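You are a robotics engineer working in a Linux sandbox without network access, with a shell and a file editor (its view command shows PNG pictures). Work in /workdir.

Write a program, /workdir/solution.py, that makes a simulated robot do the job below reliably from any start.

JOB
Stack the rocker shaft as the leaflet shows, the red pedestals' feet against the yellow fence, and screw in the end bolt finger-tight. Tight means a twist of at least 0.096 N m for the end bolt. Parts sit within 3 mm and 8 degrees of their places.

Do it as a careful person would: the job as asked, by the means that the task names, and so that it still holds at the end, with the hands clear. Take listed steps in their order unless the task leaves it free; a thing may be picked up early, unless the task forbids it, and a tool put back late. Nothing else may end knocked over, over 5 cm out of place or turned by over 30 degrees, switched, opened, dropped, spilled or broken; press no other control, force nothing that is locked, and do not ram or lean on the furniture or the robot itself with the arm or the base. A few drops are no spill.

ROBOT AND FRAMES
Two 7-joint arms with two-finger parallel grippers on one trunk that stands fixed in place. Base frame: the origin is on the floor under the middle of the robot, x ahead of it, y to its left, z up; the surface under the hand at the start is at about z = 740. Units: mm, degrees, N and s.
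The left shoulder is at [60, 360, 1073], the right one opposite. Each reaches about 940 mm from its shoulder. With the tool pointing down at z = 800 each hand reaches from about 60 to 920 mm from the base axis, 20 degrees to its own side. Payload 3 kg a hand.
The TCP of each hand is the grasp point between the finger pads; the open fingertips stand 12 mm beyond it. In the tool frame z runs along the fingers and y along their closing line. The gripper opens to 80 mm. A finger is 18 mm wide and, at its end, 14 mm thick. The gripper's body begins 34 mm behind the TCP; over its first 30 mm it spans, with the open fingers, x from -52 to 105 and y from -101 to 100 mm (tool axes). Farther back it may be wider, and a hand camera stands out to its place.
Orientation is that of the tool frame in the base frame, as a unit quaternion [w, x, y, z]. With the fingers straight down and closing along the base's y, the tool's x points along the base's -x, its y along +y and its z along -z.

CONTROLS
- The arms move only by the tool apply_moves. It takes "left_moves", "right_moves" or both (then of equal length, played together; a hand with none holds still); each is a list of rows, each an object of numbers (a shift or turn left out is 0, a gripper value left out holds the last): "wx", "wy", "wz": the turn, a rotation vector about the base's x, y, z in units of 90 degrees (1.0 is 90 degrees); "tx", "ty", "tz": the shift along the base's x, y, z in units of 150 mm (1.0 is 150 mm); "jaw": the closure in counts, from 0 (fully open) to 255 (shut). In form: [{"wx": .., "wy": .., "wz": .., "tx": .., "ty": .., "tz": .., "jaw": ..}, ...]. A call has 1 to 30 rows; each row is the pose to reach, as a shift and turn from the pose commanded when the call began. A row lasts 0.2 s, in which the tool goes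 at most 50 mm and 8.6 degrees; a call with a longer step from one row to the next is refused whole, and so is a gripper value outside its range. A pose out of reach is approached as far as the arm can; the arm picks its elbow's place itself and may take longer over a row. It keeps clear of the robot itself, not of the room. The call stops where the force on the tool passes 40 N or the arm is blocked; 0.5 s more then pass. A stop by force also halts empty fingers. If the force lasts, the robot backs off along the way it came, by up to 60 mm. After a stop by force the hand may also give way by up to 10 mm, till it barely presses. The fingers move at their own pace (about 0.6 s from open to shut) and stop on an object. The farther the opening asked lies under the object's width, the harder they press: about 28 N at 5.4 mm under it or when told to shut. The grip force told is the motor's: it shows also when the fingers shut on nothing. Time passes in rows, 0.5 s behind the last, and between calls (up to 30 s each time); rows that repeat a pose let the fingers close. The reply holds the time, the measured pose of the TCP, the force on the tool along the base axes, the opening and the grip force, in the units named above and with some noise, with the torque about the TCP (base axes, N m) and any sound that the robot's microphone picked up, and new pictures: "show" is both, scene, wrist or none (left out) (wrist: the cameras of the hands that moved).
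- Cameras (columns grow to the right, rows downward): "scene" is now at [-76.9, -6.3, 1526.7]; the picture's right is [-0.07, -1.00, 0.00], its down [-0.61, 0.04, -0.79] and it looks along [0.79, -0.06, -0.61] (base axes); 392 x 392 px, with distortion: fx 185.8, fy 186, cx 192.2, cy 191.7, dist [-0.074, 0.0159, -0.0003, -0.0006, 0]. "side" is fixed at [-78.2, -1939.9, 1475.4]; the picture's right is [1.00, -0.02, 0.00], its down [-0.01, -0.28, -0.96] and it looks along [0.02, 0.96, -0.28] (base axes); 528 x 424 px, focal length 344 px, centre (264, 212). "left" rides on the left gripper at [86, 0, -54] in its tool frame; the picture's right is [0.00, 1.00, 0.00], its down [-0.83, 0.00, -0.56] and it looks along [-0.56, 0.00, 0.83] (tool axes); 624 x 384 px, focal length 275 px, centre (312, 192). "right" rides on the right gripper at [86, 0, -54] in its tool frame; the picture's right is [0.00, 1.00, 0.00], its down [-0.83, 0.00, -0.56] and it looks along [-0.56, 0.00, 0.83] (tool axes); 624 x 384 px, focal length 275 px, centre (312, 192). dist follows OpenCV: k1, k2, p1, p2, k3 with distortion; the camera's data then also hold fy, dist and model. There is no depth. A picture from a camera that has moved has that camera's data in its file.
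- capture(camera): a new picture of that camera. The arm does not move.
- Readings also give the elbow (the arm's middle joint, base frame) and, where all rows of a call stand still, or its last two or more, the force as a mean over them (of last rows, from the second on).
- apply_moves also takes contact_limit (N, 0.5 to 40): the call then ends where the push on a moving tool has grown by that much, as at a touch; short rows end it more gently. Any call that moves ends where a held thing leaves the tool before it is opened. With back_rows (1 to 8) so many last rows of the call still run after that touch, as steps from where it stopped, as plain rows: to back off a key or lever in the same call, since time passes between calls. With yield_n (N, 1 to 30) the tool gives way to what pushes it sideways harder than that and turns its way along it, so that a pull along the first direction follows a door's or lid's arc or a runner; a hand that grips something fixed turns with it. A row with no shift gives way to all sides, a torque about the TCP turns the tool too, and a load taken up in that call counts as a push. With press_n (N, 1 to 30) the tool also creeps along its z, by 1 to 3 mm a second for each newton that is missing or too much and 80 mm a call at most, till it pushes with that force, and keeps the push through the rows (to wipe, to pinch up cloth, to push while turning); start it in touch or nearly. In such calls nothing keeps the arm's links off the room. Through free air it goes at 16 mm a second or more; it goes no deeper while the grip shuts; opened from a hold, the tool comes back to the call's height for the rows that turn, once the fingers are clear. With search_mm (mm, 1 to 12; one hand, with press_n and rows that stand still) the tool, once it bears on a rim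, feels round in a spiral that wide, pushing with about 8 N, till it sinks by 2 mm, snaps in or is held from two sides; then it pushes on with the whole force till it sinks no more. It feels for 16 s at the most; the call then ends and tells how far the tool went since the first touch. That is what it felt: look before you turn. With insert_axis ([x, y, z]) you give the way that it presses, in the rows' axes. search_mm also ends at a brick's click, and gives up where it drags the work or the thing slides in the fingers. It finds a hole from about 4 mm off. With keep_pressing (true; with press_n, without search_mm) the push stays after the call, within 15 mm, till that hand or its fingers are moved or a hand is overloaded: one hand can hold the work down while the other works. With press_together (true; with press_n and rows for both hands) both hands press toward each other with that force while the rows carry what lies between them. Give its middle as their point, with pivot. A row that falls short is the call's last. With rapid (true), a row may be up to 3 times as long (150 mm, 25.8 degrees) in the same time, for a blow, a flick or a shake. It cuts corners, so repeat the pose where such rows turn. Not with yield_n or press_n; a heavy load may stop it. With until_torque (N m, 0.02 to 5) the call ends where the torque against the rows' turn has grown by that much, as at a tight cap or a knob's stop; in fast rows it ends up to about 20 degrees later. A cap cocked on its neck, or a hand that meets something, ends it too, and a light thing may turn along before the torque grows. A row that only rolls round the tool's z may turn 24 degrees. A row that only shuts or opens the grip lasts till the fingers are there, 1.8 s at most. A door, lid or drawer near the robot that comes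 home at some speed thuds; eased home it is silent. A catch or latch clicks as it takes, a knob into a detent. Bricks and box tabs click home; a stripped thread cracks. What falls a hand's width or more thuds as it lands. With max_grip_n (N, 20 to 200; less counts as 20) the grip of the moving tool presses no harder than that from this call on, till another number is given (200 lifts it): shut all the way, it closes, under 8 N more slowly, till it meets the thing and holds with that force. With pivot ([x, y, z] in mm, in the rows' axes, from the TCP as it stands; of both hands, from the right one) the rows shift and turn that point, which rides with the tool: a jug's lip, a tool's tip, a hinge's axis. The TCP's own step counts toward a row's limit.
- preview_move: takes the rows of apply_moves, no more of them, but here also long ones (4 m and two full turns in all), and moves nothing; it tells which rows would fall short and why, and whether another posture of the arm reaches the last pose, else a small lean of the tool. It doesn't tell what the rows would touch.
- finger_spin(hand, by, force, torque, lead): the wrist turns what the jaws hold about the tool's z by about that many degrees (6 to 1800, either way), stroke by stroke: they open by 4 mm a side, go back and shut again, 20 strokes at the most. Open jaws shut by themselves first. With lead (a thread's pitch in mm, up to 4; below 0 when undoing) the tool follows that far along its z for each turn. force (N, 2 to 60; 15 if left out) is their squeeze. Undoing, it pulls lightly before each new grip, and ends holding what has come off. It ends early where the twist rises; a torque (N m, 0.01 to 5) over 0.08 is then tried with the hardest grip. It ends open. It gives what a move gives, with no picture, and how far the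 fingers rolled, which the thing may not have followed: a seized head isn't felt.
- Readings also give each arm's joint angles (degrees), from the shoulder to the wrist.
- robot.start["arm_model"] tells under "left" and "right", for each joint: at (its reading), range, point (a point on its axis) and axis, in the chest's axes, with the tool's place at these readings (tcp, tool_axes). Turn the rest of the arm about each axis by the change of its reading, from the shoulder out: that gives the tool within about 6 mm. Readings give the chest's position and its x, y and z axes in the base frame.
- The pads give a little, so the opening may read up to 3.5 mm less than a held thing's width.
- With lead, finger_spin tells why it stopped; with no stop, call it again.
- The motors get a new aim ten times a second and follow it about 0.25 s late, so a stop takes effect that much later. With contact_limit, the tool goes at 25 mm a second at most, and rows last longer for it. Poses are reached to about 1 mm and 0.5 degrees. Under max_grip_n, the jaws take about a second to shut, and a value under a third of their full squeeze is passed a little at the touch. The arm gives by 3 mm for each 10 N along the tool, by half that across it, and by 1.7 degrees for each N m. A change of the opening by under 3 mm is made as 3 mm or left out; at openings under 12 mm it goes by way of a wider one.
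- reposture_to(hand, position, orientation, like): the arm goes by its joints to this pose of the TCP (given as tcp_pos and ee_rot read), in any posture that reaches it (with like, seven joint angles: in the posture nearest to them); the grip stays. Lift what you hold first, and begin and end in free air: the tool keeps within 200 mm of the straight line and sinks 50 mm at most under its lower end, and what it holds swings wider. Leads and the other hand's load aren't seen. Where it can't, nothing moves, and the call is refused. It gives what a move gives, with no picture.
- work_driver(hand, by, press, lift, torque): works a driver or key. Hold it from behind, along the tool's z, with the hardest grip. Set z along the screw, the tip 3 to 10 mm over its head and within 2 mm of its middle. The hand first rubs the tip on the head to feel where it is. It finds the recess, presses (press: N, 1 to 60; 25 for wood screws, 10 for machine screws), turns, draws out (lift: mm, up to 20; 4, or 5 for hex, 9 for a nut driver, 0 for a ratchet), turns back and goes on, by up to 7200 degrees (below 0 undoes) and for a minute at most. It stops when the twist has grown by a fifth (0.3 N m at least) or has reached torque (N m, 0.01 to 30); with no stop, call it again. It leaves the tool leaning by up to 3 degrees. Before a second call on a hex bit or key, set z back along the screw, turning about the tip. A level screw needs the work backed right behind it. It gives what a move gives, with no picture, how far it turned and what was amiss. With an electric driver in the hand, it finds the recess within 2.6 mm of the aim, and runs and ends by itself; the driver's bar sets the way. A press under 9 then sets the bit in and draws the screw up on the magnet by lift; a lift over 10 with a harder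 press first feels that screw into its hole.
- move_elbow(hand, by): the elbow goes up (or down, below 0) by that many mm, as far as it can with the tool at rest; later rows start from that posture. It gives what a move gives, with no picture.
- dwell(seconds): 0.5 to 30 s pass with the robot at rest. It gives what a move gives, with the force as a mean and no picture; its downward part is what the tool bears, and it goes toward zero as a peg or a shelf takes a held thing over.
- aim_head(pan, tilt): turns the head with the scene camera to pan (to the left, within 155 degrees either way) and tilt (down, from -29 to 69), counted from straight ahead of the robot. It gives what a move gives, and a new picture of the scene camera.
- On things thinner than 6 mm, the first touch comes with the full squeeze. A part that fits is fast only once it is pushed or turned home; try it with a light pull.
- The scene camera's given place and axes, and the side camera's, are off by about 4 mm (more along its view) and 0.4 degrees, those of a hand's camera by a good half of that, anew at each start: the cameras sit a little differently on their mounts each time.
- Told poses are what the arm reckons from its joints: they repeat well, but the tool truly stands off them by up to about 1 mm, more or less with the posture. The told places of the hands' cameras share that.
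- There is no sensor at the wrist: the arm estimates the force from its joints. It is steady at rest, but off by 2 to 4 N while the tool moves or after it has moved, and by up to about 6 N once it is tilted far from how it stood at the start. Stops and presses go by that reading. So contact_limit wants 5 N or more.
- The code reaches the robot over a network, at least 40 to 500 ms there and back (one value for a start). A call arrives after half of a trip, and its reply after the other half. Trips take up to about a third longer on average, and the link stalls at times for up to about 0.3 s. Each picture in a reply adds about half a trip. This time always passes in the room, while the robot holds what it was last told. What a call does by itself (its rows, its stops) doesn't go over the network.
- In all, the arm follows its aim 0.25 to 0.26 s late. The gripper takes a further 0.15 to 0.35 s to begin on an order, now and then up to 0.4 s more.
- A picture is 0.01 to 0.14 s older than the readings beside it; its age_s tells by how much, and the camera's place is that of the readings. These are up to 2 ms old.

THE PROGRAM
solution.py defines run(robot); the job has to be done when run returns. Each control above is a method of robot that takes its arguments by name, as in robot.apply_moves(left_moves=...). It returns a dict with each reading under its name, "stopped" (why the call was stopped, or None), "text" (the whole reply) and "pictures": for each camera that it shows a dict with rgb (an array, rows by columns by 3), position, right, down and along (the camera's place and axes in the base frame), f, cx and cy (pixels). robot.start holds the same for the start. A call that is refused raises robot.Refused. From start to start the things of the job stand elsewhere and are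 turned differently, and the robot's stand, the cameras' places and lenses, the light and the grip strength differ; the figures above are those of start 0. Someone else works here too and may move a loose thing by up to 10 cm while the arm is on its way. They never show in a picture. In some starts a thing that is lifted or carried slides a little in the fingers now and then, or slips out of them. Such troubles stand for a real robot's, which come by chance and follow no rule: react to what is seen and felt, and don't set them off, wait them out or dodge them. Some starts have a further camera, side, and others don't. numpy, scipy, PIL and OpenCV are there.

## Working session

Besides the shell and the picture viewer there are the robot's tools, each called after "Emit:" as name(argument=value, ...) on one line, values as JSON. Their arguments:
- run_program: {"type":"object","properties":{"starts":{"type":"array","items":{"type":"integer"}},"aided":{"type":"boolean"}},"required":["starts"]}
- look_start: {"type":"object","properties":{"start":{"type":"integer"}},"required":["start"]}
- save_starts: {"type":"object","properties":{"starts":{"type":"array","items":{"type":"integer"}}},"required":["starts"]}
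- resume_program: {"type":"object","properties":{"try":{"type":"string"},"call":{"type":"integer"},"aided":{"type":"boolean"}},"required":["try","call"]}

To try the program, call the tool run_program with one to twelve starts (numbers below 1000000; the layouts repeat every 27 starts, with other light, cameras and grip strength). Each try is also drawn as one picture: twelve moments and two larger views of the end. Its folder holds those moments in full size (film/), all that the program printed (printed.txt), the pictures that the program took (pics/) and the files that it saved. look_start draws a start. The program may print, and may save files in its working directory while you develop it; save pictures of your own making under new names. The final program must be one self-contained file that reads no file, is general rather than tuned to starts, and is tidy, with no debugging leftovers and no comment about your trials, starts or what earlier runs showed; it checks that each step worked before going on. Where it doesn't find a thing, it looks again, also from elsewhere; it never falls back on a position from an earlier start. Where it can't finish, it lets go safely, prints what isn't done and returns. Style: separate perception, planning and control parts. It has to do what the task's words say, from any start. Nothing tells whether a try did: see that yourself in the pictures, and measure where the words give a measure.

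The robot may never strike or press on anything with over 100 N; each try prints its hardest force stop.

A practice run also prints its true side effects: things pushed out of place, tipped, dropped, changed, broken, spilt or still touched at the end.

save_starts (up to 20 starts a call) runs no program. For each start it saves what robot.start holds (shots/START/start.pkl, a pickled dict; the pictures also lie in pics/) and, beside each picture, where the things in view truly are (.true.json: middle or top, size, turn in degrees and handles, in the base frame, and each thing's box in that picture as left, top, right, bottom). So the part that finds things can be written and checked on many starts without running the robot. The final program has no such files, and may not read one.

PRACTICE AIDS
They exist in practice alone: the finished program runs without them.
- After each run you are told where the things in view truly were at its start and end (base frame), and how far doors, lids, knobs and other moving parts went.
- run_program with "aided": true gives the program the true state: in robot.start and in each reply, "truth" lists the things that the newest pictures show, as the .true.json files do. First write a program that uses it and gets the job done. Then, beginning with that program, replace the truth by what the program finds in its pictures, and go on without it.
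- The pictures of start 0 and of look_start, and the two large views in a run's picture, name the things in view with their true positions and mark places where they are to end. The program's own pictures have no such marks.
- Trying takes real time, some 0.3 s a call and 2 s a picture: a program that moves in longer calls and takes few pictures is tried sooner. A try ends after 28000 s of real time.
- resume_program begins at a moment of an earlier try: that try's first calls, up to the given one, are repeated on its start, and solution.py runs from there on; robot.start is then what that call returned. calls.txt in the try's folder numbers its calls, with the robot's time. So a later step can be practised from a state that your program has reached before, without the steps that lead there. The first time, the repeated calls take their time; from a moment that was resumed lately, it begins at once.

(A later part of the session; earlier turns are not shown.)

```bash
cd /workdir && cat src/i_task.py
```

```text
# ======================================================================================================
# Control: the job
# ======================================================================================================

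# From where each camera looks down on its half of the table, and with what opening of the fingers.
SURVEY = (((560, 200, 1150), 80), ((730, 200, 1150), 14), ((700, 60, 1160), 45))
SECOND_SURVEY = (((560, 400, 1150), 80), ((760, 400, 1160), 80), ((500, 40, 1150), 80))
NUDGES = ((0, 0, 0), (-2, 0, 0), (2, 0, 0), (0, 2, 0), (0, -2, 0), (-4, 0, 0), (4, 0, 0))
TAPS = ((-4.5, 0, 0), (0, 0, 0), *(rot_z(angle) @ [reach, 0, 0] for reach in (1.8, 3.4) for angle in (0, 180, 60, 240, 120, 300)))
BOLT_TORQUE, BOLT_LEAD, FIRST_TURN = 0.18, 1.25, 120.0
BOLT_RUN = 4.5  # the least that it sinks from its first turn to its seat
ASKEW = 3.5  # degrees from which a stacked part is turned straight
MOST_ACTIONS, MOST_SURVEYS = 24, 8  # for one step of the leaflet
MOST_DOUBTS = 3  # parts in a row that may be hidden on their seats


class ChangeOfPlan(Exception):
    """A closer look has corrected what was known."""


class Setback(ChangeOfPlan):
    """Something isn't as it was thought to be, so the whole table needs a new look."""


class Stuck(Exception):
    """The job can't be finished."""


def expect(condition, trouble):
    if not condition:
        raise Setback(trouble)


def caution(room, more=0):
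    """Options for a move that leaves this much room.  In a squeeze the hand may brush past something."""
    return dict(contact_limit=(18 if room < -0.5 else 10) + more) if room < 6 else {}


def parking(hand):
    return np.array([560, 500 * SIDE[hand], 1090, -180 * SIDE[hand], -CAMERA_TILT, 0])


class Job:
    """One arm works at a time, while the other waits at its side of the table."""

    def __init__(self, robot):
        self.arms = {hand: Arm(robot, hand) for hand in HANDS}
        self.models = {hand: ArmModel(robot.start, hand) for hand in HANDS}
        self.scene = self.planner = None
        self.arm = None    # the one at work
        self.held = None   # the part in its fingers, and the hold
        self.gripped = None  # the picture of that part as it was gripped
        self.refuted = []  # spots at which a close look showed nothing
        self.unseen = None  # a part that got lost over the shaft's end
        self.doubts = 0     # how many parts in a row haven't been seen on their seats
        self.askew = set()  # parts on the shaft that are still to be turned straight
        self.outdated = True  # whether the table needs a new look
        self.bolted = False

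    @property
    def to_do(self):
        return [*STACK[len(self.scene.stack) if self.scene else 0:], BOLT][:0 if self.bolted else None]

    def work(self):
        for hand, arm in self.arms.items():
            arm.move(np.r_[parking(hand)[:2], 1120, arm.pose[3:]], parking(hand))
        while self.to_do:
            self.do_step()
        self.use(None)
        if self.askew:
            raise Stuck("the hand can't get at all that sits askew")

    def do_step(self):
        """Fit the next part."""
        (kind, *later), surveys = self.to_do, 0
        for _ in range(MOST_ACTIONS):
            try:
                if not self.outdated:
                    self.act(kind)
                elif surveys < MOST_SURVEYS:
                    surveys += 1
                    self.survey()
            except ChangeOfPlan as trouble:
                self.note(trouble)
                self.recover()
            if self.to_do == later:
                return
        raise Stuck(f"the {kind.name} doesn't get to its place")

    def note(self, trouble):
        print(f"Trouble: {trouble}.")
        self.outdated |= isinstance(trouble, Setback)

    def act(self, kind):
        action, failed = self.planner.next_action(kind), self.planner.failed
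        if action is None:
            failed.clear()
            raise Setback(f"there is no way to get at the {kind.name}")
        self.use(action.hand)
        self.to_post()
        failed.append(action.pose)
        {"stack": self.stack, "carry": self.carry, "drag": self.drag}[action.purpose](action, self.approach(action))
        failed.pop()

    # ---- getting about ----

    def use(self, hand):
        if self.arm and self.arm.hand != hand:
            self.arm.move(parking(self.arm.hand))
        self.arm = self.arms.get(hand)

    def to_post(self):
        """Go straight to the post, and undo any drift of the arm's posture."""
        arm = self.arm
        post, posture = self.planner.post(arm.hand), self.planner.postures[arm.hand]
        if np.abs(arm.pose - post).max() > 0.5:
            expect(arm.move(post), "the hand was stopped before its post")
        if np.abs(arm.joints - posture).max() > 7:
            arm.move(moved(post, 45 * UP))
            arm.reposture(posture)
            arm.move(post)
        self.planner.joints[arm.hand] = arm.joints

    def go_home(self, more=0):
        arm = self.arm
        way, room = self.planner.way_home(arm.hand, arm.joints, arm.pose, arm.opening, self.planner.obstacles())
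        step = CARRY_STEP if self.held else FREE_STEP
        expect(arm.move(*way[:2], step=step, **caution(room, more)) and arm.move(*way[2:], step=step), "the way back is blocked")
        self.to_post()

    def recover(self):
        """Get the working hand back to its post, empty."""
        for more in (0, 0, 7, 14, 20) if self.arm and self.planner else ():
            try:
                if self.held and self.arm.opening < self.held[1].width - 8:
                    self.held = None
                self.go_home(more)
                return self.held and self.put_aside()
            except ChangeOfPlan as trouble:
                self.note(trouble)
        if self.planner:
            raise Stuck("the hand doesn't get free")

    def let_go(self):
        """Put down what is held and take the hands away, as far as that still goes."""
        with suppress(Stuck, self.arms["left"].robot.Refused):
            self.recover()
            self.use(None)
        if self.held:
            self.arm.move(at_height(self.arm.pose, TABLE), step=10, contact_limit=6)
            self.arm.set_opening(self.held[1].opening)
            self.arm.move(at_height(self.arm.pose, TRANSIT), contact_limit=10)

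    # ---- looking ----

    def look_down(self, place, opening, pitch=-CAMERA_TILT):
        arm = self.arm
        arm.move(hand_pose(place, (-180 * SIDE[arm.hand], pitch, 0), CAMERA_PLACE), opening=opening, rest=3, look=True)
        return arm.view()

    def look_over_table(self, stations):
        if self.planner:
            self.to_post()
        views = [self.look_down(np.multiply(place, [1, SIDE[self.arm.hand], 1]), opening) for place, opening in stations]
        if not self.arm.mount_error.any():
            self.arm.mount_error[:] = calibrate_mount(views)
        return views

    def survey(self):
        """Find the stand and all that is still to go onto it."""
        views, close = [], {}
        for hand in sorted(HANDS, key=lambda hand: self.arm is not self.arms[hand]):
            self.use(hand)
            views += self.look_over_table(SURVEY)
            stand = find_stand(views)
            if stand is None:
                views += self.look_over_table(SECOND_SURVEY)
                stand = find_stand(views)
            expect(stand, "the stand isn't seen")
            close[hand] = [self.look_down(stand.place + [ahead, 0, SHAFT_TOP + 123], 80, -25) for ahead in (-15, 45)]
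            views += close[hand]
        if self.scene is None or np.linalg.norm((stand.place - self.scene.stand.place)[:2]) > 10:
            self.place_stand(stand, views, close)
        if not self.map_table(views):
            for hand in sorted(HANDS, key=lambda hand: self.arm is not self.arms[hand]):
                self.use(hand)
                views += self.look_over_table(SECOND_SURVEY)
            self.map_table(views)
        self.account_for_unseen()
        self.outdated = False

    def account_for_unseen(self):
        """A part that was lost sight of at the shaft has gone onto it, unless it is back on the table."""
        thing = self.unseen
        if thing and sum(other.kind is thing.kind for other in self.scene.things) < self.to_do.count(thing.kind):
            self.scene.stack.append(thing)
            self.unseen = None

    def place_stand(self, rough, views, close):
        ends = {hand: find_shaft_end(close[hand], rough) for hand in HANDS}
        expect(all(end is not None for end in ends.values()), "the shaft's end isn't seen")
        stand = settle_stand(views, rough, np.mean(list(ends.values()), 0))
        stack = self.scene.stack if self.scene else []
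        for thing in stack:
            thing.place, thing.yaw = np.r_[stand.place[:2], thing.place[2]], stand.yaw
        self.scene = Scene(stand, ends, stack)
        self.planner = Planner(self.models, self.scene)

    def map_table(self, views):
        """Tells whether all that is wanted was found."""
        scene = self.scene
        table_map = TableMap(views, scene.stand, sum(thing.kind.height for thing in scene.stack))
        surroundings, scene.leaflets = find_surroundings(table_map)
        scene.spots = table_spots(surroundings)
        scene.things = find_things(table_map, surroundings, self.to_do, self.refuted)
        return sum(thing.kind is not RACK for thing in scene.things) >= len(self.to_do)

    def relocate(self, thing, views):
        """Correct a part's pose by close views of it.  Tells how far it was off, in mm or half degrees; None if it isn't seen."""
        found = on_table(views, thing)
        if found is None:
            return None
        turn = 0 if thing.kind.round and thing.upright else abs(wrap(found.yaw - thing.yaw))
        off = max(np.linalg.norm(found.middle - thing.middle), turn / 2, abs(found.tilt - thing.tilt))
        thing.place, thing.yaw, thing.tilt, thing.spin = found.place, found.yaw, found.tilt, found.spin
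        return off

    def check_neighbours(self, thing, view):
        for other in self.scene.things:
            if other is not thing and other.kind is not RACK and np.linalg.norm(other.place - thing.place) < 90:
                found, score = confirm([view], other)
                if score > other.kind.sure:
                    other.place, other.yaw = found.place, found.yaw

    def check_hold(self):
        """Look at the held part; the hold in which it truly is."""
        (thing, hold), arm = self.held, self.arm
        level = np.array([0, 0, 0, 180, hold.pitch, 0])
        found = in_hand(self.gripped.as_from(level), arm.view().as_from(level), hold.part(thing.kind, level))
        expect(found, "it isn't seen in the fingers")
        self.held = thing, hold.as_found(found, level, arm.opening)
        return self.held[1]

    # ---- taking and leaving ----

    def approach(self, action):
        """Bring the hand over its part, looking at it twice on the way down.  Returns the pose at the part."""
        arm, thing, hold = self.arm, action.thing, action.hold
        expect(arm.move(*action.way[1:-1], opening=hold.opening), "the hand was stopped on its way")
        # A part may be hidden from here if it lies in a corner, or if it was missed before and then found there again.
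        hidden = action.purpose == "drag" or any(np.linalg.norm(spot - thing.spot) < 6 for spot in self.refuted)
        pose, views, room = action.pose, [], action.room
        for stop in (0, 1):
            expect(arm.move(moved(pose, action.entry[stop]), rest=1, look=True, **caution(room)), "the hand touched something")
            views.append(arm.view())
            off = self.relocate(thing, views)
            if off is None:
                self.refuted.append(thing.spot)
                expect(hidden, f"the {thing.kind.name} isn't where it was")
            if stop == 0:
                self.check_neighbours(thing, views[0])
            pose = hold.pose(thing, action.pose[3])
            room = self.planner.room_on(action, arm.joints, [arm.pose, *(moved(pose, shift) for shift in action.entry[stop + 1:]), pose])
            if (off or 0) > 16 or room is None:
                raise ChangeOfPlan(f"the {thing.kind.name} needs another approach")
        arm.settle(moved(pose, action.entry[2]), **caution(room))
        return pose

    def grasp(self, action, pose):
        arm, thing, hold = self.arm, action.thing, action.hold
        arm.move(pose, step=4, contact_limit=8)
        expect(np.linalg.norm(arm.pose[:3] - pose[:3]) < 2, "the fingers landed on something")
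        if abs(arm.set_opening(0, look=action.purpose == "stack") - hold.width) > 3.5:
            arm.set_opening(hold.opening)
            raise Setback("the fingers didn't close on it")
        self.scene.things.remove(thing)
        self.held, self.gripped = (thing, hold), action.purpose == "stack" and arm.view()
        self.take_along([moved(pose, NEAR * UP)], step=10)

    def take_along(self, stops, step=CARRY_STEP, **options):
        arrived = self.arm.move(*stops, step=step, **options)
        expect(self.arm.opening > self.held[1].width - 8, "it slipped out of the fingers")
        expect(arrived, "the hand was stopped with its load")

    def release(self):
        self.arm.set_opening(self.held[1].opening)
        self.held = None

    def set_down(self, target, way):
        """Follow this way with the held part, leave it at the end and see how it lies."""
        arm, (*_, hover, pose) = self.arm, way
        self.take_along(way[:-1])
        arm.move(moved(pose, 14 * UP), step=15, contact_limit=10)
        arm.move(moved(pose, -UP), step=2, contact_limit=5)
        if arm.pose[2] - pose[2] > 9:
            self.scene.spots = self.scene.spots[np.linalg.norm(self.scene.spots - target.spot, axis=1) > 70]
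            raise Setback("the place for it isn't free")
        self.release()
        self.leave(target, hover)

    def leave(self, thing, *above):
        self.scene.things.append(thing)
        self.arm.move(moved(self.arm.pose, LIFT_OFF * UP), step=7, contact_limit=10)
        self.arm.move(*above, rest=1, look=True)
        expect(self.relocate(thing, [self.arm.view()]) is not None, f"the {thing.kind.name} isn't where it was left")
        self.go_home()

    def put_aside(self):
        found = self.planner.putting_aside(self.arm.hand, *self.held)
        if found is None:
            raise Stuck("there is no free place on the table")
        self.set_down(*found)

    def carry(self, action, pose):
        self.grasp(action, pose)
        self.set_down(action.target, action.onward)

    def drag(self, action, pose):
        arm, thing = self.arm, action.thing
        for limit in (5, 9, 13):  # a stop that comes too early may be the hand brushing the fence
            touched = not arm.move(moved(pose, -6 * UP), step=1.5, contact_limit=limit)
            if arm.pose[2] < pose[2] + 3.5:
                break
        expect((touched or action.hold.push is not None) and np.linalg.norm(arm.pose[:3] - pose[:3]) < 7, "the fingertip didn't land on it")
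        pressed, shift = moved(arm.pose, -0.8 * UP), action.onward[1][:3] - action.onward[0][:3]
        arm.move(pressed, moved(pressed, shift), step=5, contact_limit=20)
        self.scene.things.remove(thing)
        self.leave(replace(thing, place=thing.place + (arm.pose - pressed)[:3] * [1, 1, 0]))

    # ---- the shaft ----

    def stack(self, action, pose):
        arm, kind = self.arm, action.thing.kind
        self.grasp(action, pose)
        self.take_along(action.way[::-1], rest=1, look=True)
        self.planner.joints[arm.hand] = arm.joints
        hold = self.check_hold()
        plan = hold.is_like(action.hold, kind) and self.planner.threading(arm.hand, kind, hold)
        if not plan:
            raise ChangeOfPlan("it has slid in the fingers")
        if kind is BOLT:
            self.screw_in(plan)
            self.go_home()
        else:
            self.thread(plan)
            self.scene.stack.append(plan.target)
            self.lower(plan, hold)
            self.check_seat(plan)
        self.check_stack()
        self.go_home()

    def thread(self, plan):
        """Get the held part onto the shaft, feeling round for it if it lands on the shaft's end."""
        arm, self.unseen = self.arm, plan.target
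        self.take_along([at_height(plan.above, TRANSIT), plan.above])
        for nudge in NUDGES:
            arm.settle(moved(plan.above, nudge))
            arm.move(moved(plan.on, nudge), step=4, contact_limit=12)
            threaded = arm.pose[2] < max(plan.on[2] + 1.2, plan.above[2] - ABOVE - 6)
            if threaded:
                break
            self.take_along([at_height(arm.pose, plan.above[2])])
        self.unseen = None
        expect(threaded, "it doesn't go onto the shaft")

    def lower(self, plan, hold):
        """Swing the hand round to the front, take the part down the shaft and let go of it."""
        arm = self.arm
        stages = [(pose, dict(about=hold.at)) for pose in plan.swing]
        if plan.on[2] - plan.release[2] > 12:
            stages.append((moved(plan.release, 10 * UP), dict(step=15, contact_limit=20)))
        for pose, options in stages:
            for retry in range(3):
                if arm.move(pose, **options):
                    break
                if self.held and (retry or abs(arm.opening - hold.width) > 2):
                    self.release()  # it has come loose, or it jams: the shaft guides it down
        arm.move(plan.release, step=2.5, contact_limit=8)
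        if self.held:
            self.release()
        arm.move(plan.away, step=15)

    def check_seat(self, plan):
        for rise in (0, 15):
            self.arm.move(moved(plan.away, rise * UP), rest=1, look=True)
            found = on_shaft(self.arm.view(), plan.target)
            if found and abs(found.place[2] - plan.target.place[2]) < 4:
                self.doubts = 0
                return
        self.doubts += 1
        if self.doubts > MOST_DOUBTS:
            raise Stuck("the last parts aren't seen on their seats")

    def look_at_stack(self, things):
        """Note which of these parts don't point the right way."""
        for thing in things:
            found = thing.kind in SQUARING and on_shaft(self.arm.view(), thing)
            if found:
                (self.askew.add if abs(found.yaw - thing.yaw) > ASKEW else self.askew.discard)(thing)

    def check_stack(self):
        """See that the last few parts point the right way, and turn those that don't once the hand can get at them."""
        stack = self.scene.stack
        self.look_at_stack(stack[-3:])
        for _ in range(4):
            plans = ((index, self.planner.squaring(self.arm.hand, thing)) for index, thing in enumerate(stack) if thing in self.askew)
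            index, plan = next((entry for entry in plans if entry[1]), (None, None))
            if plan is None:
                return
            self.square(SQUARING[stack[index].kind], *plan)
            self.askew.discard(stack[index])
            self.look_at_stack(stack[max(0, index - 2):index + 3])

    def square(self, hold, ready, pose):
        arm = self.arm
        if np.linalg.norm(arm.pose[:3] - ready[:3]) > 5:
            self.go_home()
        expect(arm.move(ready, opening=hold.opening), "the hand was stopped before the stack")
        arm.settle(ready)
        arm.move(pose, step=3, contact_limit=7)
        if hold.width < hold.opening:
            arm.set_opening(hold.width)
            arm.set_opening(hold.opening)
        arm.move(ready, step=15, rest=1, look=True)

    def find_hole(self, above):
        """Tap the shaft's end with the bolt's tip, first on its rim, till the tip sinks in."""
        arm, heights = self.arm, []
        for nudge in TAPS:
            self.take_along([at_height(arm.pose, above[2])])
            arm.settle(moved(above, nudge))
            arm.move(moved(arm.pose, -(ABOVE + 7) * UP), step=1.5, contact_limit=6)
            heights.append(arm.measured()[0][2])
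            if heights[-1] < max(heights) - 1.3:
                return
        raise Setback("it doesn't go into its hole")

    def catch_thread(self):
        """Give the bolt its first turn without letting go, and try it with a light pull."""
        arm = self.arm
        arm.move(arm.pose, rest=2, press_n=5)
        arm.move(arm.pose - [0, 0, 0, FIRST_TURN, 0, 0], turn=12, press_n=5)
        arm.take_measured_pose()
        seated = arm.pose
        arm.move(moved(seated, 7 * UP), step=1, contact_limit=6)
        expect(arm.measured()[0][2] < seated[2] + 1.5, "its thread doesn't catch")
        arm.move(moved(seated, -UP), step=1, contact_limit=6)
        return seated[2]

    def screw_in(self, plan):
        """It is tight when it has run all the way down and twice in a row has stood the twist."""
        arm, stalls = self.arm, 0
        self.take_along([at_height(plan.above, TRANSIT), plan.above])
        self.find_hole(plan.above)
        caught = self.catch_thread()
        self.held = None
        for _ in range(9):
            stalls = stalls + 1 if "torque" in (arm.spin(1080, BOLT_TORQUE, BOLT_LEAD) or "") else 0
            if stalls == 2:
                break
        self.bolted = stalls == 2 and caught - arm.pose[2] > BOLT_RUN
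        arm.move(moved(arm.pose, 40 * UP), step=10)
        if not self.bolted:
            raise Stuck("the bolt doesn't tighten on its seat")


def run(robot):
    job = Job(robot)
    try:
        job.work()
        print("Done: the shaft is stacked and its end bolt is tight.")
    except (Stuck, robot.Refused) as trouble:
        job.let_go()
        undone = [f"fit the {kind.name}" for kind in job.to_do] + [f"straighten a {thing.kind.name}" for thing in job.askew]
        print(f"Stopped because {trouble}. Not done: {', '.join(undone) or 'take the hands away'}.")
```

```bash
cd /workdir && cat src/g_plan.py
```

```text
# ======================================================================================================
# Planning: holds
# ======================================================================================================

MIDDLE_YAW = {"left": -72.0, "right": 72.0}  # of what each wrist can turn


@dataclass(frozen=True, eq=False)
class Hold:
    """How a hand meets a part: this point of the part's frame lies at this point of the tool's frame."""
    point: tuple
    at: tuple
    width: float          # of the part between the pads
    turn: float = 180.0   # the hand's yaw less the part's
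    pitch: float = 0.0    # the hand's, when the part is upright
    roll: float = 0.0
    opening: float = 80.0
    push: tuple = None    # the way in which it pushes the part, if it can't drag it any other way
    flaw: float = 0.0     # how badly it suits that, in mm of room

    def pose(self, thing, near_yaw):
        yaw = near_yaw + wrap(thing.yaw + self.turn - near_yaw)
        return hand_pose(thing.world(self.point), (yaw, self.pitch - self.lean(thing), self.roll), self.at)

    def lean(self, thing):
        return np.cos(np.radians(self.turn)) * thing.tilt

    def part(self, kind, pose):
        """The part that a hand at this pose, with the hold's own pitch, has in its fingers."""
        spin = 180 - self.turn
        return Thing(kind, tool_point(pose, self.at) - rot_z(pose[3] - self.turn) @ self.point, pose[3] - 180, 0, spin)

    def as_found(self, thing, pose, width):
        """The hold in which a hand at this pose truly has its part."""
        at = (thing.world(self.point) - pose[:3]) @ tool_axes(*pose[3:])
        return replace(self, at=at, width=width, turn=pose[3] - thing.yaw - thing.spin, pitch=self.pitch - thing.tilt)

    def is_like(self, other, kind):
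        """Whether it is as good as the other hold.  The bolt has to lie on the axis about which the wrist spins."""
        if kind is BOLT:
            return np.hypot(*self.at[:2]) < 1.5 and self.at[2] < 13 and abs(self.pitch) < 5
        slid = np.linalg.norm(np.subtract(self.at, other.at))
        return slid < 4.5 and abs(wrap(self.turn - other.turn)) < 12 and abs(self.pitch - other.pitch) < 15

    def turned(self, thing, turn, pitch, **changes):
        """This hold with the hand at that pitch as the thing lies now."""
        hold = replace(self, turn=turn, **changes)
        return replace(hold, pitch=pitch + hold.lean(thing))


def around(middles, offsets):
    return tuple(middle + offset for offset in offsets for middle in middles)


ANY_TURN = tuple(range(0, 360, 15))
ROCKER_GRIPS = ((Hold((4, -5, 7), (0, 0, 6.5), 68.1), (180, 0)),
                (Hold((0, 0, 7), (0, 0, 6.5), 24.4), around((90, 270), (0, -15, 15))))
# For each kind its grips with the turns that suit them.  The first one takes a part down the shaft.
GRIPS = {
    BLACK_ROCKER: ROCKER_GRIPS,
    SILVER_ROCKER: ROCKER_GRIPS,
    PEDESTAL: ((Hold((25.5, 0, 8.5), (7.5, 0, 9.5), 37.3), (180,)),
               (Hold((22, 0, 9), (0, 0, 6.5), 37.3), (0, 180)),
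               (Hold((8.5, 0, 9), (0, 0, 6.5), 42.5), (90, 270))),
    BANJO: ((Hold((0, 0, 5), (0, 0, 8.5), 25.8), around((180, 0), (0, -20, 20, -40, 40))),),
    SPRING: ((Hold((0, 0, 10), (0, 0, 5), 20.2), ANY_TURN),),
    RING: ((Hold((0, 0, 2.5), (0, 0, 5.5), 21.6), ANY_TURN),),
    WASHER: ((Hold((0, 0, 2), (0, 0, 9), 26.5), ANY_TURN),),
    BOLT: ((Hold((0, 0, 17), (0, 0, 9), 17.5), tuple(range(30, 360, 60))),),
}
SHAFT_PITCHES, CARRY_PITCHES = (0, -15), (0, -12, 10, -24, 20, -35, -44)
PITCH_RANGE = (-43, 26)  # of a hand whose fingers are down on the table
MOST_TURN = 77           # of a part that is picked up there, and let go of a little higher
MOST_FALL = 20.0         # by how much higher
# How a part on the shaft is turned straight: two fingertips push a rocker square, or pinch the banjo's nipple.
ROCKER_SQUARING = Hold((-10.4, -2.5, 7), (0, 0, 10), 34, 193.5, opening=34)
SQUARING = {BLACK_ROCKER: ROCKER_SQUARING, SILVER_ROCKER: ROCKER_SQUARING, BANJO: Hold((-15.5, 0, 7), (0, 0, 12), 0, opening=60)}


def shaft_grips(thing):
    """The grips, turns and pitches with which a thing can go straight to its place in the stack."""
    grip, turns = GRIPS[thing.kind][0]
    if thing.leaning:
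        yield grip, 0, -thing.tilt
    elif thing.upright:
        for pitch in SHAFT_PITCHES[:1 if thing.kind is BOLT else None]:
            yield from ((grip, turn, pitch) for turn in (turns if thing.kind.round or thing.kind is BOLT else turns[:1]))


def righting(thing):
    """The next tilt toward upright at which a thing comes to rest, and the nearest to it that one turn of the hand gives."""
    rest = max([0, *(tilt for tilt, spin in thing.kind.falls if abs(spin - thing.spin) < 45 and tilt < thing.tilt - 30)])
    return rest, max(rest, thing.tilt - MOST_TURN + 10 * (rest == 0))


def ways_to_leave(thing):
    """The pairs of such tilts with which a thing may be put down: nearer to upright, or else as it lay."""
    return dict.fromkeys([righting(thing), (thing.tilt, thing.tilt)])


def carry_grips(thing, tilt):
    """The grips, turns and pitches with which a thing can be let go of elsewhere at this tilt."""
    if thing.upright:
        for pitch, (grip, turns) in product(CARRY_PITCHES, GRIPS[thing.kind]):
            yield from ((grip, turn, pitch) for turn in turns)
        return
    across = (rot_z(-thing.spin) @ [0, 1, 0])
    low, high = np.sort(thing.kind.corners @ across)[[0, -1]]
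    middle = thing.kind.cloud.mean(0) * [1, 1, 0] + thing.kind.height / 2 * UP
    grip = Hold(middle + ((low + high) / 2 - middle @ across) * across, (0, 0, 6), high - low - 1)
    spare = max(0, np.ptp(PITCH_RANGE) - (thing.tilt - tilt))
    for share in (0.5, 0.1, 0.9, 0.3, 0.7) if spare else (0,):
        yield grip, 0, PITCH_RANGE[0] + share * spare
        yield grip, 180, PITCH_RANGE[1] - share * spare


def clear_of_floor(hand, hold, thing):
    """The hold, taken nearer to the fingertips if they would else touch what the thing lies on."""
    pose = hold.pose(thing, 0)
    lift = max(0, min(thing.floor, TABLE + RACK_TOP) + hand_depths(hand, pose, hold.opening)[:6].max() - pose[2])
    return replace(hold, at=hold.at - lift * tool_axes(*pose[3:])[2])


def pressing_points(thing, way):
    """Points of the thing's frame where a fingertip can press on it to drag it that way, the handiest first."""
    if not thing.upright:
        return [(np.r_[thing.middle[:2], thing.world(thing.kind.corners)[:, 2].max()] - thing.place) @ thing.axes]
    points = []
    for outline, _, top in thing.kind.slabs[-1 if thing.kind is BOLT else 0:]:
        outward = outline - outline.mean(0)
        inset = outline - 4.5 * outward / np.linalg.norm(outward, axis=1, keepdims=True)
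        points.append(np.c_[inset, np.full(len(inset), top)])
    points = np.vstack(points)
    best = [np.argmax(thing.world(points) @ rot_z(angle) @ way) for angle in (0, -50, 50)]
    return list(points[list(dict.fromkeys(best))])


def pressing_hold(thing, point, yaw, pitch, roll, opening):
    """The hold in which the lowest corner of the fingers is on that point of the thing."""
    opening = np.clip(opening, 0, 80)
    corners = grid([-8.5, 8.5], [-opening / 2 - 14.5, opening / 2 + 14.5], [11])
    corner = corners[(corners @ tool_axes(yaw, pitch, roll)[2]).argmin()]
    return Hold(point, corner, 0, roll=roll, opening=opening).turned(thing, yaw - thing.yaw, pitch)


def pushing_hold(thing, ways, *values):
    """The hold in which a fingertip's face leans over a spring's rim to push it one of these ways; so it doesn't tip."""
    hold = pressing_hold(thing, None, *values)
    edges = -np.diag(np.sign(hold.at))        # from the lowest corner; each stands square on one of the faces that meet there
    rising = edges @ tool_axes(*values[:3]).T
    facings = -rising * [1, 1, 0] / (np.hypot(*rising.T[:2])[:, None] + 1e-9)
    flaws = np.linalg.norm(facings[:, None] - ways, axis=2).min(1) + np.maximum(np.abs(rising[:, 2] - 0.65) - 0.22, 0)
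    face = flaws.argmin()
    slopes = unit(np.delete(rising[:, 2], face) + 1e-9)
    return replace(hold, point=(thing.kind.height * UP - 10 * facings[face]) @ thing.axes, push=facings[face], flaw=40 * flaws[face],
                   at=hold.at + (3.5 * slopes[::-1] + 0.5 * slopes) @ np.delete(edges, face, 0))


def drag_shifts(hand, hold):
    """By how much a part in this hold may be dragged toward the hand's side, the best first."""
    if hold.push is not None:
        return np.outer([150, 120, 90, 60, 35], hold.push)
    shifts = [shift for shift in grid([0, -25, -50, -80, 20], [150, 120, 90, 60, 35, 15], [0]) if shift[1] - shift[0] > 30]
    return np.multiply(sorted(shifts, key=lambda shift: 0.6 * shift[0] - shift[1]), [1, SIDE[hand], 0])


# ======================================================================================================
# Planning: actions
# ======================================================================================================

TRANSIT = TABLE + SHAFT_TOP + 40  # a TCP this high takes the hand and its load over everything
HOVER, NEAR = 90.0, 35.0          # heights over a part from which the hand looks at it
LIFT_OFF = 20.0                   # the height by which it draws back from a part that it has put somewhere
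FROM_ABOVE = np.outer([HOVER, NEAR, 22], UP)
POSTURE = np.array([-10.0, 18, 46, 110, -55, 38, -112])  # at the post: the elbow out, so that the wrist can swing low
ABOVE = 9.0                       # the height over the shaft's end from which a part is fed on
MOST_TRIED = 5                    # parts that are thought of moving, to get at one
SQUEEZE = -5.0                    # the room that a slow hand may make do with, if there is no other way


@dataclass
class Action:
    """A hand's visit to a part, to stack it, to carry it off or to drag it off."""
    purpose: str
    hand: str
    thing: Thing
    hold: Hold
    way: list             # from the hand's post to the first stop of the entry
    room: float           # the least on that way
    entry: np.ndarray     # three stops before the part, as shifts from it
    pose: np.ndarray      # at the part
    joints: np.ndarray    # at the part
    target: Thing = None  # where the part ends, if on the table
    onward: list = None   # from the part to its target


@dataclass
class Threading:
    """The poses that take a held part onto the shaft and down to its seat."""
    target: Thing
    above: np.ndarray
    on: np.ndarray
    swing: list
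    release: np.ndarray
    away: np.ndarray


class Planner:
    def __init__(self, models, scene):
        self.models, self.scene = models, scene
        self.postures = {hand: (models[hand].follow(POSTURE, self.post(hand)) or [POSTURE])[0] for hand in HANDS}
        self.joints = dict(self.postures)  # of each arm as it last stood at its post
        self.pressings = {}                # what the slow search for a way to press on a part has found
        self.failed = []                   # poses at a part from which nothing came

    def post(self, hand):
        """Where a hand starts and ends each action: before the shaft's end, its camera looking straight down."""
        stand = self.scene.stand
        return np.r_[stand.world([-75, 0, TRANSIT - TABLE]), stand.yaw - 180 * SIDE[hand], -CAMERA_TILT, 0]

    def obstacles(self, without=None, parts=True):
        scene = self.scene
        things = [scene.stand, *scene.stack, *(thing for thing in scene.things if parts or thing.kind is RACK)]
        return Obstacles([leaflet_bulk(scene.leaflets), *(bulk(thing) for thing in things if thing is not without)])

    def hands_for(self, thing):
        return sorted(HANDS, key=lambda hand: np.linalg.norm(self.models[hand].shoulder - thing.place))

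    # ---- ways ----

    def sidesteps(self, pose):
        """Shifts that may take a hand out from behind the stand, to the side on which its wrist is."""
        side = np.sign(tool_point(pose, -WRIST_HEIGHT * UP)[1] - self.scene.stand.place[1])
        return np.array([[-20, 120, 0], [20, 120, 0], [-60, 120, 0], [0, 70, 0], [-40, 60, 0], [-15, 30, 0]]) * [1, side, 0]

    def ways_up(self, hand, pose):
        """Ways from a pose near the table to the hand's post."""
        inward = unit((self.models[hand].shoulder - pose[:3]) * [1, 1, 0])
        backward = -tool_axes(*pose[3:])[:, 2] * [1, 1, 0]
        hub = np.array([520, 220 * SIDE[hand], TRANSIT, pose[3], 0, 0])
        for shift in (0 * inward, 250 * backward, 70 * inward, 120 * np.array([0, SIDE[hand], 0]), 140 * inward):
            top = at_height(moved(pose, shift), max(TRANSIT, pose[2]))
            yield [pose, top, self.post(hand)]
            yield [pose, top, hub, self.post(hand)]

    def way_home(self, hand, joints, pose, opening, obstacles):
        """The roomiest way to the post from wherever the hand is, and its room."""
        best = [at_height(pose, max(TRANSIT, pose[2])), self.post(hand)], -AMPLE
        for shift in (0 * UP, NEAR * UP, HOVER * UP, -60 * tool_axes(*pose[3:])[:, 2], *self.sidesteps(pose)):
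            first = moved(pose, shift)
            start = obstacles.trace(self.models[hand], joints, [pose, first], opening, least=SQUEEZE)
            for way in self.ways_up(hand, first) if start else ():
                traced = obstacles.trace(self.models[hand], start[0], way, opening, least=best[1] + 2)
                if traced:
                    best = way, min(traced[1], start[1])
                if best[1] > AMPLE / 2:
                    return best
        return best

    def visit(self, purpose, hand, thing, hold, obstacles, least=-0.01, entry=FROM_ABOVE):
        """The action that brings the hand to this hold, or None if there is no way."""
        model, pose = self.models[hand], hold.pose(thing, MIDDLE_YAW[hand])
        stops = [*(moved(pose, shift) for shift in entry), pose]
        if model.stretched(pose)[0] < -2 or min(obstacles.hand_room(hand, stop, hold.opening) for stop in stops) < least:
            return None
        if any(np.abs(pose - other).max() < 5 for other in self.failed):
            return None
        load = None if purpose == "drag" else (bulk(thing) - pose[:3]) @ tool_axes(*pose[3:])
        for way in self.ways_up(hand, stops[0]):
            above = obstacles.trace(model, self.joints[hand], way[::-1], hold.opening, load, least)
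            if above:
                down = obstacles.trace(model, above[0], stops, hold.opening, least=least)
                return down and Action(purpose, hand, thing, hold, way[::-1], above[1], entry, pose, down[0])
        return None

    def room_on(self, action, joints, stops):
        """The room on an action's last stretch, if it goes through these poses; None if there is too little."""
        least = (SQUEEZE if action.purpose == "drag" else 0) - 1
        traced = self.obstacles(action.thing).trace(self.models[action.hand], joints, stops, action.hold.opening, least=least)
        return traced and traced[1]
< truncated lines 282-293 >
...ax(0, 60 - reach) / 10
                holds.append((abs(pitch) / 4 - min(room, 6) - margin / 2 + awkward + rank / 100, hand, hold))
        for _, hand, hold in sorted(holds, key=lambda entry: entry[0])[:30]:
            action = self.visit(purpose, hand, thing, hold, obstacles)
            if action:
                yield action

    # ---- stacking ----

    def threading(self, hand, kind, hold):
        """How a part in this hold goes from the hand's post to its seat; None if it can't."""
        scene, model, end = self.scene, self.models[hand], self.scene.shaft_ends[hand]
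        obstacles, post = self.obstacles(), self.post(hand)
        bottom = end[2] - 2.5 if kind is BOLT else scene.seat + end[2] - TABLE - SHAFT_TOP
        # The last two are taken from the side, where no rocker arm lies under the fingers.
        facing = post[3] + 90 * SIDE[hand] * (kind in (WASHER, BOLT))
        yaw = facing - hold.turn if kind.round or kind is BOLT else scene.stand.yaw
        target = Thing(kind, np.r_[end[:2], bottom], yaw)
        seated = hold.pose(target, facing)

        def pose(rise, pitch=hold.pitch):
            return hand_pose(target.world(hold.point) + rise * UP, (seated[3], pitch, 0), hold.at)

        def clear(pose, away):
            return min(obstacles.hand_room(hand, *state) for state in product((pose, moved(pose, away / 3)), (hold.width, hold.opening))) >= 0

        top = end[2] - bottom
        swung, backward = -84 if kind is PEDESTAL else -75, rot_z(seated[3]) @ [60, 0, 15]
        for pitch, away, most in ((hold.pitch, 40 * UP, 11), (swung, backward, 50)):
            for fall in np.arange(0.5, min(most, max(top - 2, 1)), 1.2):
                release = pose(fall, pitch)
                if not clear(release, away):
                    continue
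                depth = max(top - min(9.5 + kind.height, 17 + kind.height / 2), fall)
                swing = [] if pitch == hold.pitch else [pose(depth, pitch - 4), pose(depth, pitch)]
                plan = Threading(target, pose(top + ABOVE), pose(depth), swing, release, moved(release, away))
                stops = [post, at_height(plan.above, TRANSIT), plan.on, *swing[1:], release]
                down = obstacles.trace(model, self.joints[hand], stops, hold.width, about=hold.at)
                if down and obstacles.trace(model, down[0], [release, plan.away, post], hold.opening):
                    return plan
                if not obstacles.trace(model, self.joints[hand], stops[:-1], hold.width, about=hold.at):
                    break
        return None

    def squaring(self, hand, thing):
        """The poses from which, and at which, the fingertips turn a stacked part straight; None if they can't."""
        hold, obstacles, post = SQUARING[thing.kind], self.obstacles(thing), self.post(hand)
        thing = replace(thing, place=np.r_[self.scene.shaft_ends[hand][:2], thing.place[2]])
        for pitch, rise in product((-82, -75, -68), range(0, 10, 2)):
            pose = moved(replace(hold, pitch=pitch).pose(thing, post[3]), rise * UP)
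            ready = moved(pose, rot_z(pose[3]) @ [45, 0, 10])
            if obstacles.hand_room(hand, pose, hold.opening) >= 0 and \
                    obstacles.trace(self.models[hand], self.joints[hand], [post, ready, pose], hold.opening):
                return ready, pose
        return None

    def stacking(self, thing, obstacles):
        """An action that takes this part straight to the shaft, or None."""
        known = {}
        for action in self.gripping("stack", thing, list(shaft_grips(thing)), obstacles):
            key = action.hand, action.hold.pitch
            if key not in known:
                known[key] = self.threading(action.hand, thing.kind, action.hold)
            if known[key]:
                return action
        return None

    # ---- making room ----

    def free_spots(self, hand, thing):
        """Places on the table with room all round, those handy for this hand first."""
        spots = self.scene.spots
        spots = spots[spots[:, 0] < self.scene.stand.place[0] - 90]
        room = self.obstacles(thing).tree.query(spots)[0]
        cost = np.linalg.norm(spots[:, :2] - [510, 170 * SIDE[hand]], axis=1) + 8 * np.maximum(75 - room, 0)
        chosen = []
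        for spot in spots[np.argsort(cost)]:
            if len(chosen) < 3 and all(np.linalg.norm(spot - other) > 90 for other in chosen):
                chosen.append(spot)
        return chosen

    def handy(self, thing, obstacles):
        """Whether a part that lies so could be stacked at once, or else be turned toward upright."""
        if any(shaft_grips(thing)):
            return bool(self.stacking(thing, obstacles))
        return any(self.gripping("carry", thing, list(carry_grips(thing, righting(thing)[1])), obstacles))

    def setting_down(self, hand, thing, hold, tilts, joints, starts, obstacles):
        """Where a held thing can be put so that it is easy to take again, and the way there from one of the starts.

        `tilts` tells how it is to come to rest, and how it is to be let go of."""
        model, around_it = self.models[hand], self.obstacles(thing)
        yaws = sorted(range(0, 360, 45), key=lambda yaw: abs(wrap(yaw + hold.turn - starts[0][0][3])))
        for spot, yaw in product(self.free_spots(hand, thing), yaws):
            target, let_go = (resting(thing.kind, spot, yaw, tilt, thing.spin) for tilt in tilts)
            pose = hold.pose(let_go, MIDDLE_YAW[hand])
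            fall = max(0.5, TABLE + hand_depths(hand, pose, hold.opening).max() - pose[2])
            pose = moved(pose, fall * UP)
            hover = moved(pose, HOVER * UP)
            load = (bulk(let_go) - pose[:3]) @ tool_axes(*pose[3:])
            if fall > MOST_FALL or around_it.hand_room(hand, pose, hold.opening) < -0.01:
                continue
            for start, top in product(starts, (hover, at_height(hover, TRANSIT))):
                over = obstacles.trace(model, joints, [*start, top, hover], hold.width, load)
                if over and around_it.trace(model, over[0], [hover, pose], hold.opening):
                    if self.handy(target, around_it):
                        return target, [*start, top, hover, pose]
                    break
        return None

    def putting_aside(self, hand, thing, hold):
        """The same for a hand at its post."""
        places = (self.setting_down(hand, thing, hold, tilts, self.joints[hand], [[self.post(hand)]], self.obstacles())
                  for tilts in ways_to_leave(thing))
        return next(filter(None, places), None)

    def carrying(self, thing, obstacles):
        """Actions that carry a part to a free place.  Those that turn a fallen one toward upright come first."""
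        for tilts, turn in product(ways_to_leave(thing), (0, 90, 45, 90) if thing.on_its_head else (0,)):
            thing.yaw += turn  # on its head the bolt is round, so it can be tipped to any side
            for action in islice(self.gripping("carry", thing, list(carry_grips(thing, tilts[1])), obstacles), 6):
                joints = self.models[action.hand].follow(action.joints, action.way[-1])
                starts = [action.way[:-2:-1], action.way[:-3:-1], action.way[:0:-1]]
                found = joints and self.setting_down(action.hand, thing, action.hold, tilts, joints[0], starts, obstacles)
                if found:
                    yield replace(action, target=found[0], onward=found[1])

    def touches(self, hand, thing, obstacles):
        """Functions that give, for the hand's angles and opening, a hold in which it can drag a part to its side."""
        side = np.array([0, SIDE[hand], 0])
        if thing.kind is not SPRING or not thing.upright:
            return [partial(pressing_hold, thing, point) for point in pressing_points(thing, side)]
        ways = [rot_z(angle * SIDE[hand]) @ side for angle in np.arange(-20, 100, 2)]
        ways = [way for way in ways if obstacles.let_slide(bulk(thing), 60 * way)]
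        return [partial(pushing_hold, thing, np.array(ways))] if ways else []

    def pressing(self, hand, thing, coarse, fine):
        """Holds in which a fingertip is on a part, found by a search for the roomiest pose; with their room."""
        model = self.models[hand]

        def room_at(pose, opening, obstacles):
            reach, spheres = model.stretched(pose)
            return min(2 * reach - 2, obstacles.hand_room(hand, pose, opening) if reach > -40 else 0, obstacles.arm_room(hand, *spheres))

        def room(hold, obstacles):
            pose = hold.pose(thing, MIDDLE_YAW[hand])
            first = room_at(pose, hold.opening, obstacles)
            return first if hold.push is None or first < -15 else min(first, room_at(moved(pose, 40 * hold.push), hold.opening, obstacles))

        def cost(values, touch, obstacles):
            hold, twist = touch(*values), abs(values[0] - MIDDLE_YAW[hand])
            return hold.flaw - min(room(hold, obstacles), 10) + np.abs(values[1:3]).sum() / 50 + max(0, twist - 165)

        def improved(values, touch, step, count, obstacles):
            simplex = values + np.r_[np.zeros((1, 4)), step * np.eye(4)]
            best = minimize(cost, values, (touch, obstacles), "Nelder-Mead", options=dict(initial_simplex=simplex, maxfev=count))
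            return best.fun, best.x, touch

        angles = grid(MIDDLE_YAW[hand] + span(160, 20), np.arange(-55, 35, 14), span(55, 11), [0, 80])
        trials = [(cost(values, touch, coarse), values, touch) for touch in self.touches(hand, thing, coarse) for values in angles]
        for keep, *search_by in ((40, 7, 40, coarse), (14, 5, 100, coarse), (8, 3, 120, fine)):
            unlike = []
            for _, values, touch in sorted(trials, key=lambda trial: trial[0]):
                if len(unlike) < keep and all(np.abs(values - other).max() > 21 for other, _ in unlike):
                    unlike.append((values, touch))
            trials = [improved(*start, *search_by) for start in unlike]
        holds = [touch(*values) for _, values, touch in trials]
        return [(room(hold, fine), hand, hold) for hold in holds if hold.flaw < 6]

    def dragging(self, thing, obstacles):
        """Actions that drag a part out of a corner where the fingers can't close on it."""
        coarse, obstacles = obstacles, Obstacles([obstacles.points, fine_bulk(self.scene.stand, self.scene.leaflets)])
        case = thing, len(self.scene.stack), *thing.place.round(), round(thing.yaw)
        if case not in self.pressings:
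            self.pressings[case] = [entry for hand in HANDS if thing.floor == TABLE for entry in self.pressing(hand, thing, coarse, obstacles)]
        holds = [(room - slack, hand, hold) for room, hand, hold in self.pressings[case] for slack in (0.7, 2.5)]
        for room, hand, hold in sorted(holds, key=lambda entry: -entry[0]):
            least, sidesteps = np.clip(room, SQUEEZE, 0), self.sidesteps(hold.pose(thing, 0))
            entries = [FROM_ABOVE] + [np.array([shift + HOVER * UP, shift + NEAR * UP, 14 * UP]) for shift in sidesteps]
            action = next(filter(None, (self.visit("drag", hand, thing, hold, obstacles, least, entry) for entry in entries)), None)
            for shift in drag_shifts(hand, hold) if action else ():
                onward = [action.pose, moved(action.pose, shift), moved(action.pose, shift + LIFT_OFF * UP)]
                end = obstacles.let_slide(bulk(thing), shift) and obstacles.trace(self.models[hand], action.joints, onward, hold.opening, least=least)
                if end and self.way_home(hand, end[0], onward[-1], hold.opening, coarse)[1] >= least:
                    yield replace(action, target=replace(thing, place=thing.place + shift), onward=onward)
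                    break

    def in_the_way(self, action):
        """The loose parts that the hand, or the part that it drags, would touch."""
        hand, thing, dragged = action.hand, action.thing, action.purpose == "drag"
        ways = [[moved(action.pose, shift) for shift in (0 * UP, 0 * UP, *action.entry[::-1])], action.onward if dragged else []]
        states = [(pose, reached[1]) for way in ways for pose, reached in self.models[hand].along(action.joints, way) if reached]
        swept = np.vstack([bulk(thing) + share * dragged * (action.target.place - thing.place) for share in np.linspace(0, 1, 20)])

        def touched(other):
            alone = Obstacles([bulk(other)], table=-np.inf, other_arm=np.inf)
            return alone.distance(swept) < 3 * dragged or any(
                min(alone.hand_room(hand, pose, action.hold.opening), alone.arm_room(hand, *spheres)) < -1 for pose, spheres in states)

        return [other for other in self.scene.things if other is not thing and other.kind is not RACK and touched(other)]

    def freeing(self, thing, tried):
        """The next action that helps to get this part into the open: on the part itself or on one in its way.

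        The list `tried` collects the parts that have been thought of."""
        if thing in tried or len(tried) >= MOST_TRIED:
            return None
        tried.append(thing)
        action = next(self.carrying(thing, self.obstacles(thing)), None)
        if action:
            return action
        fixed, options = self.obstacles(thing, parts=False), []
        for action in chain(islice(self.carrying(thing, fixed), 2), islice(self.dragging(thing, fixed), 4)):
            blockers = self.in_the_way(action)
            if not blockers:
                return action
            options.append(blockers)
            if action.purpose == "carry" and len(tried) == 1:
                break
        return next(filter(None, (self.freeing(blocker, tried) for blocker in chain(*sorted(options, key=len)))), None)

    def cornered(self):
        """The parts behind the stand, which get harder to reach as the stack grows; the outermost first."""
        stand = self.scene.stand
        places = {thing: (thing.middle - stand.place) @ stand.axes for thing in self.scene.things if thing.kind is not RACK}
        return sorted((thing for thing, (x, y, _) in places.items() if x > 55 and abs(y) < 75), key=lambda thing: -abs(places[thing][1]))

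    def next_action(self, kind):
        """What to do next so that a part of this kind gets onto the shaft; None if nothing helps."""
        # Parts at the front go first: they are in the way of the hand while the stack is low.
        things = sorted((thing for thing in self.scene.things if thing.kind is kind),
                        key=lambda thing: np.linalg.norm(thing.place - self.scene.stand.world([-150, 0, 0])))
        actions = chain((self.freeing(thing, []) for thing in self.cornered() if not self.scene.stack),
                        (self.stacking(thing, self.obstacles(thing)) for thing in things),
                        (self.freeing(thing, []) for thing in things))
        return next(filter(None, actions), None)
```

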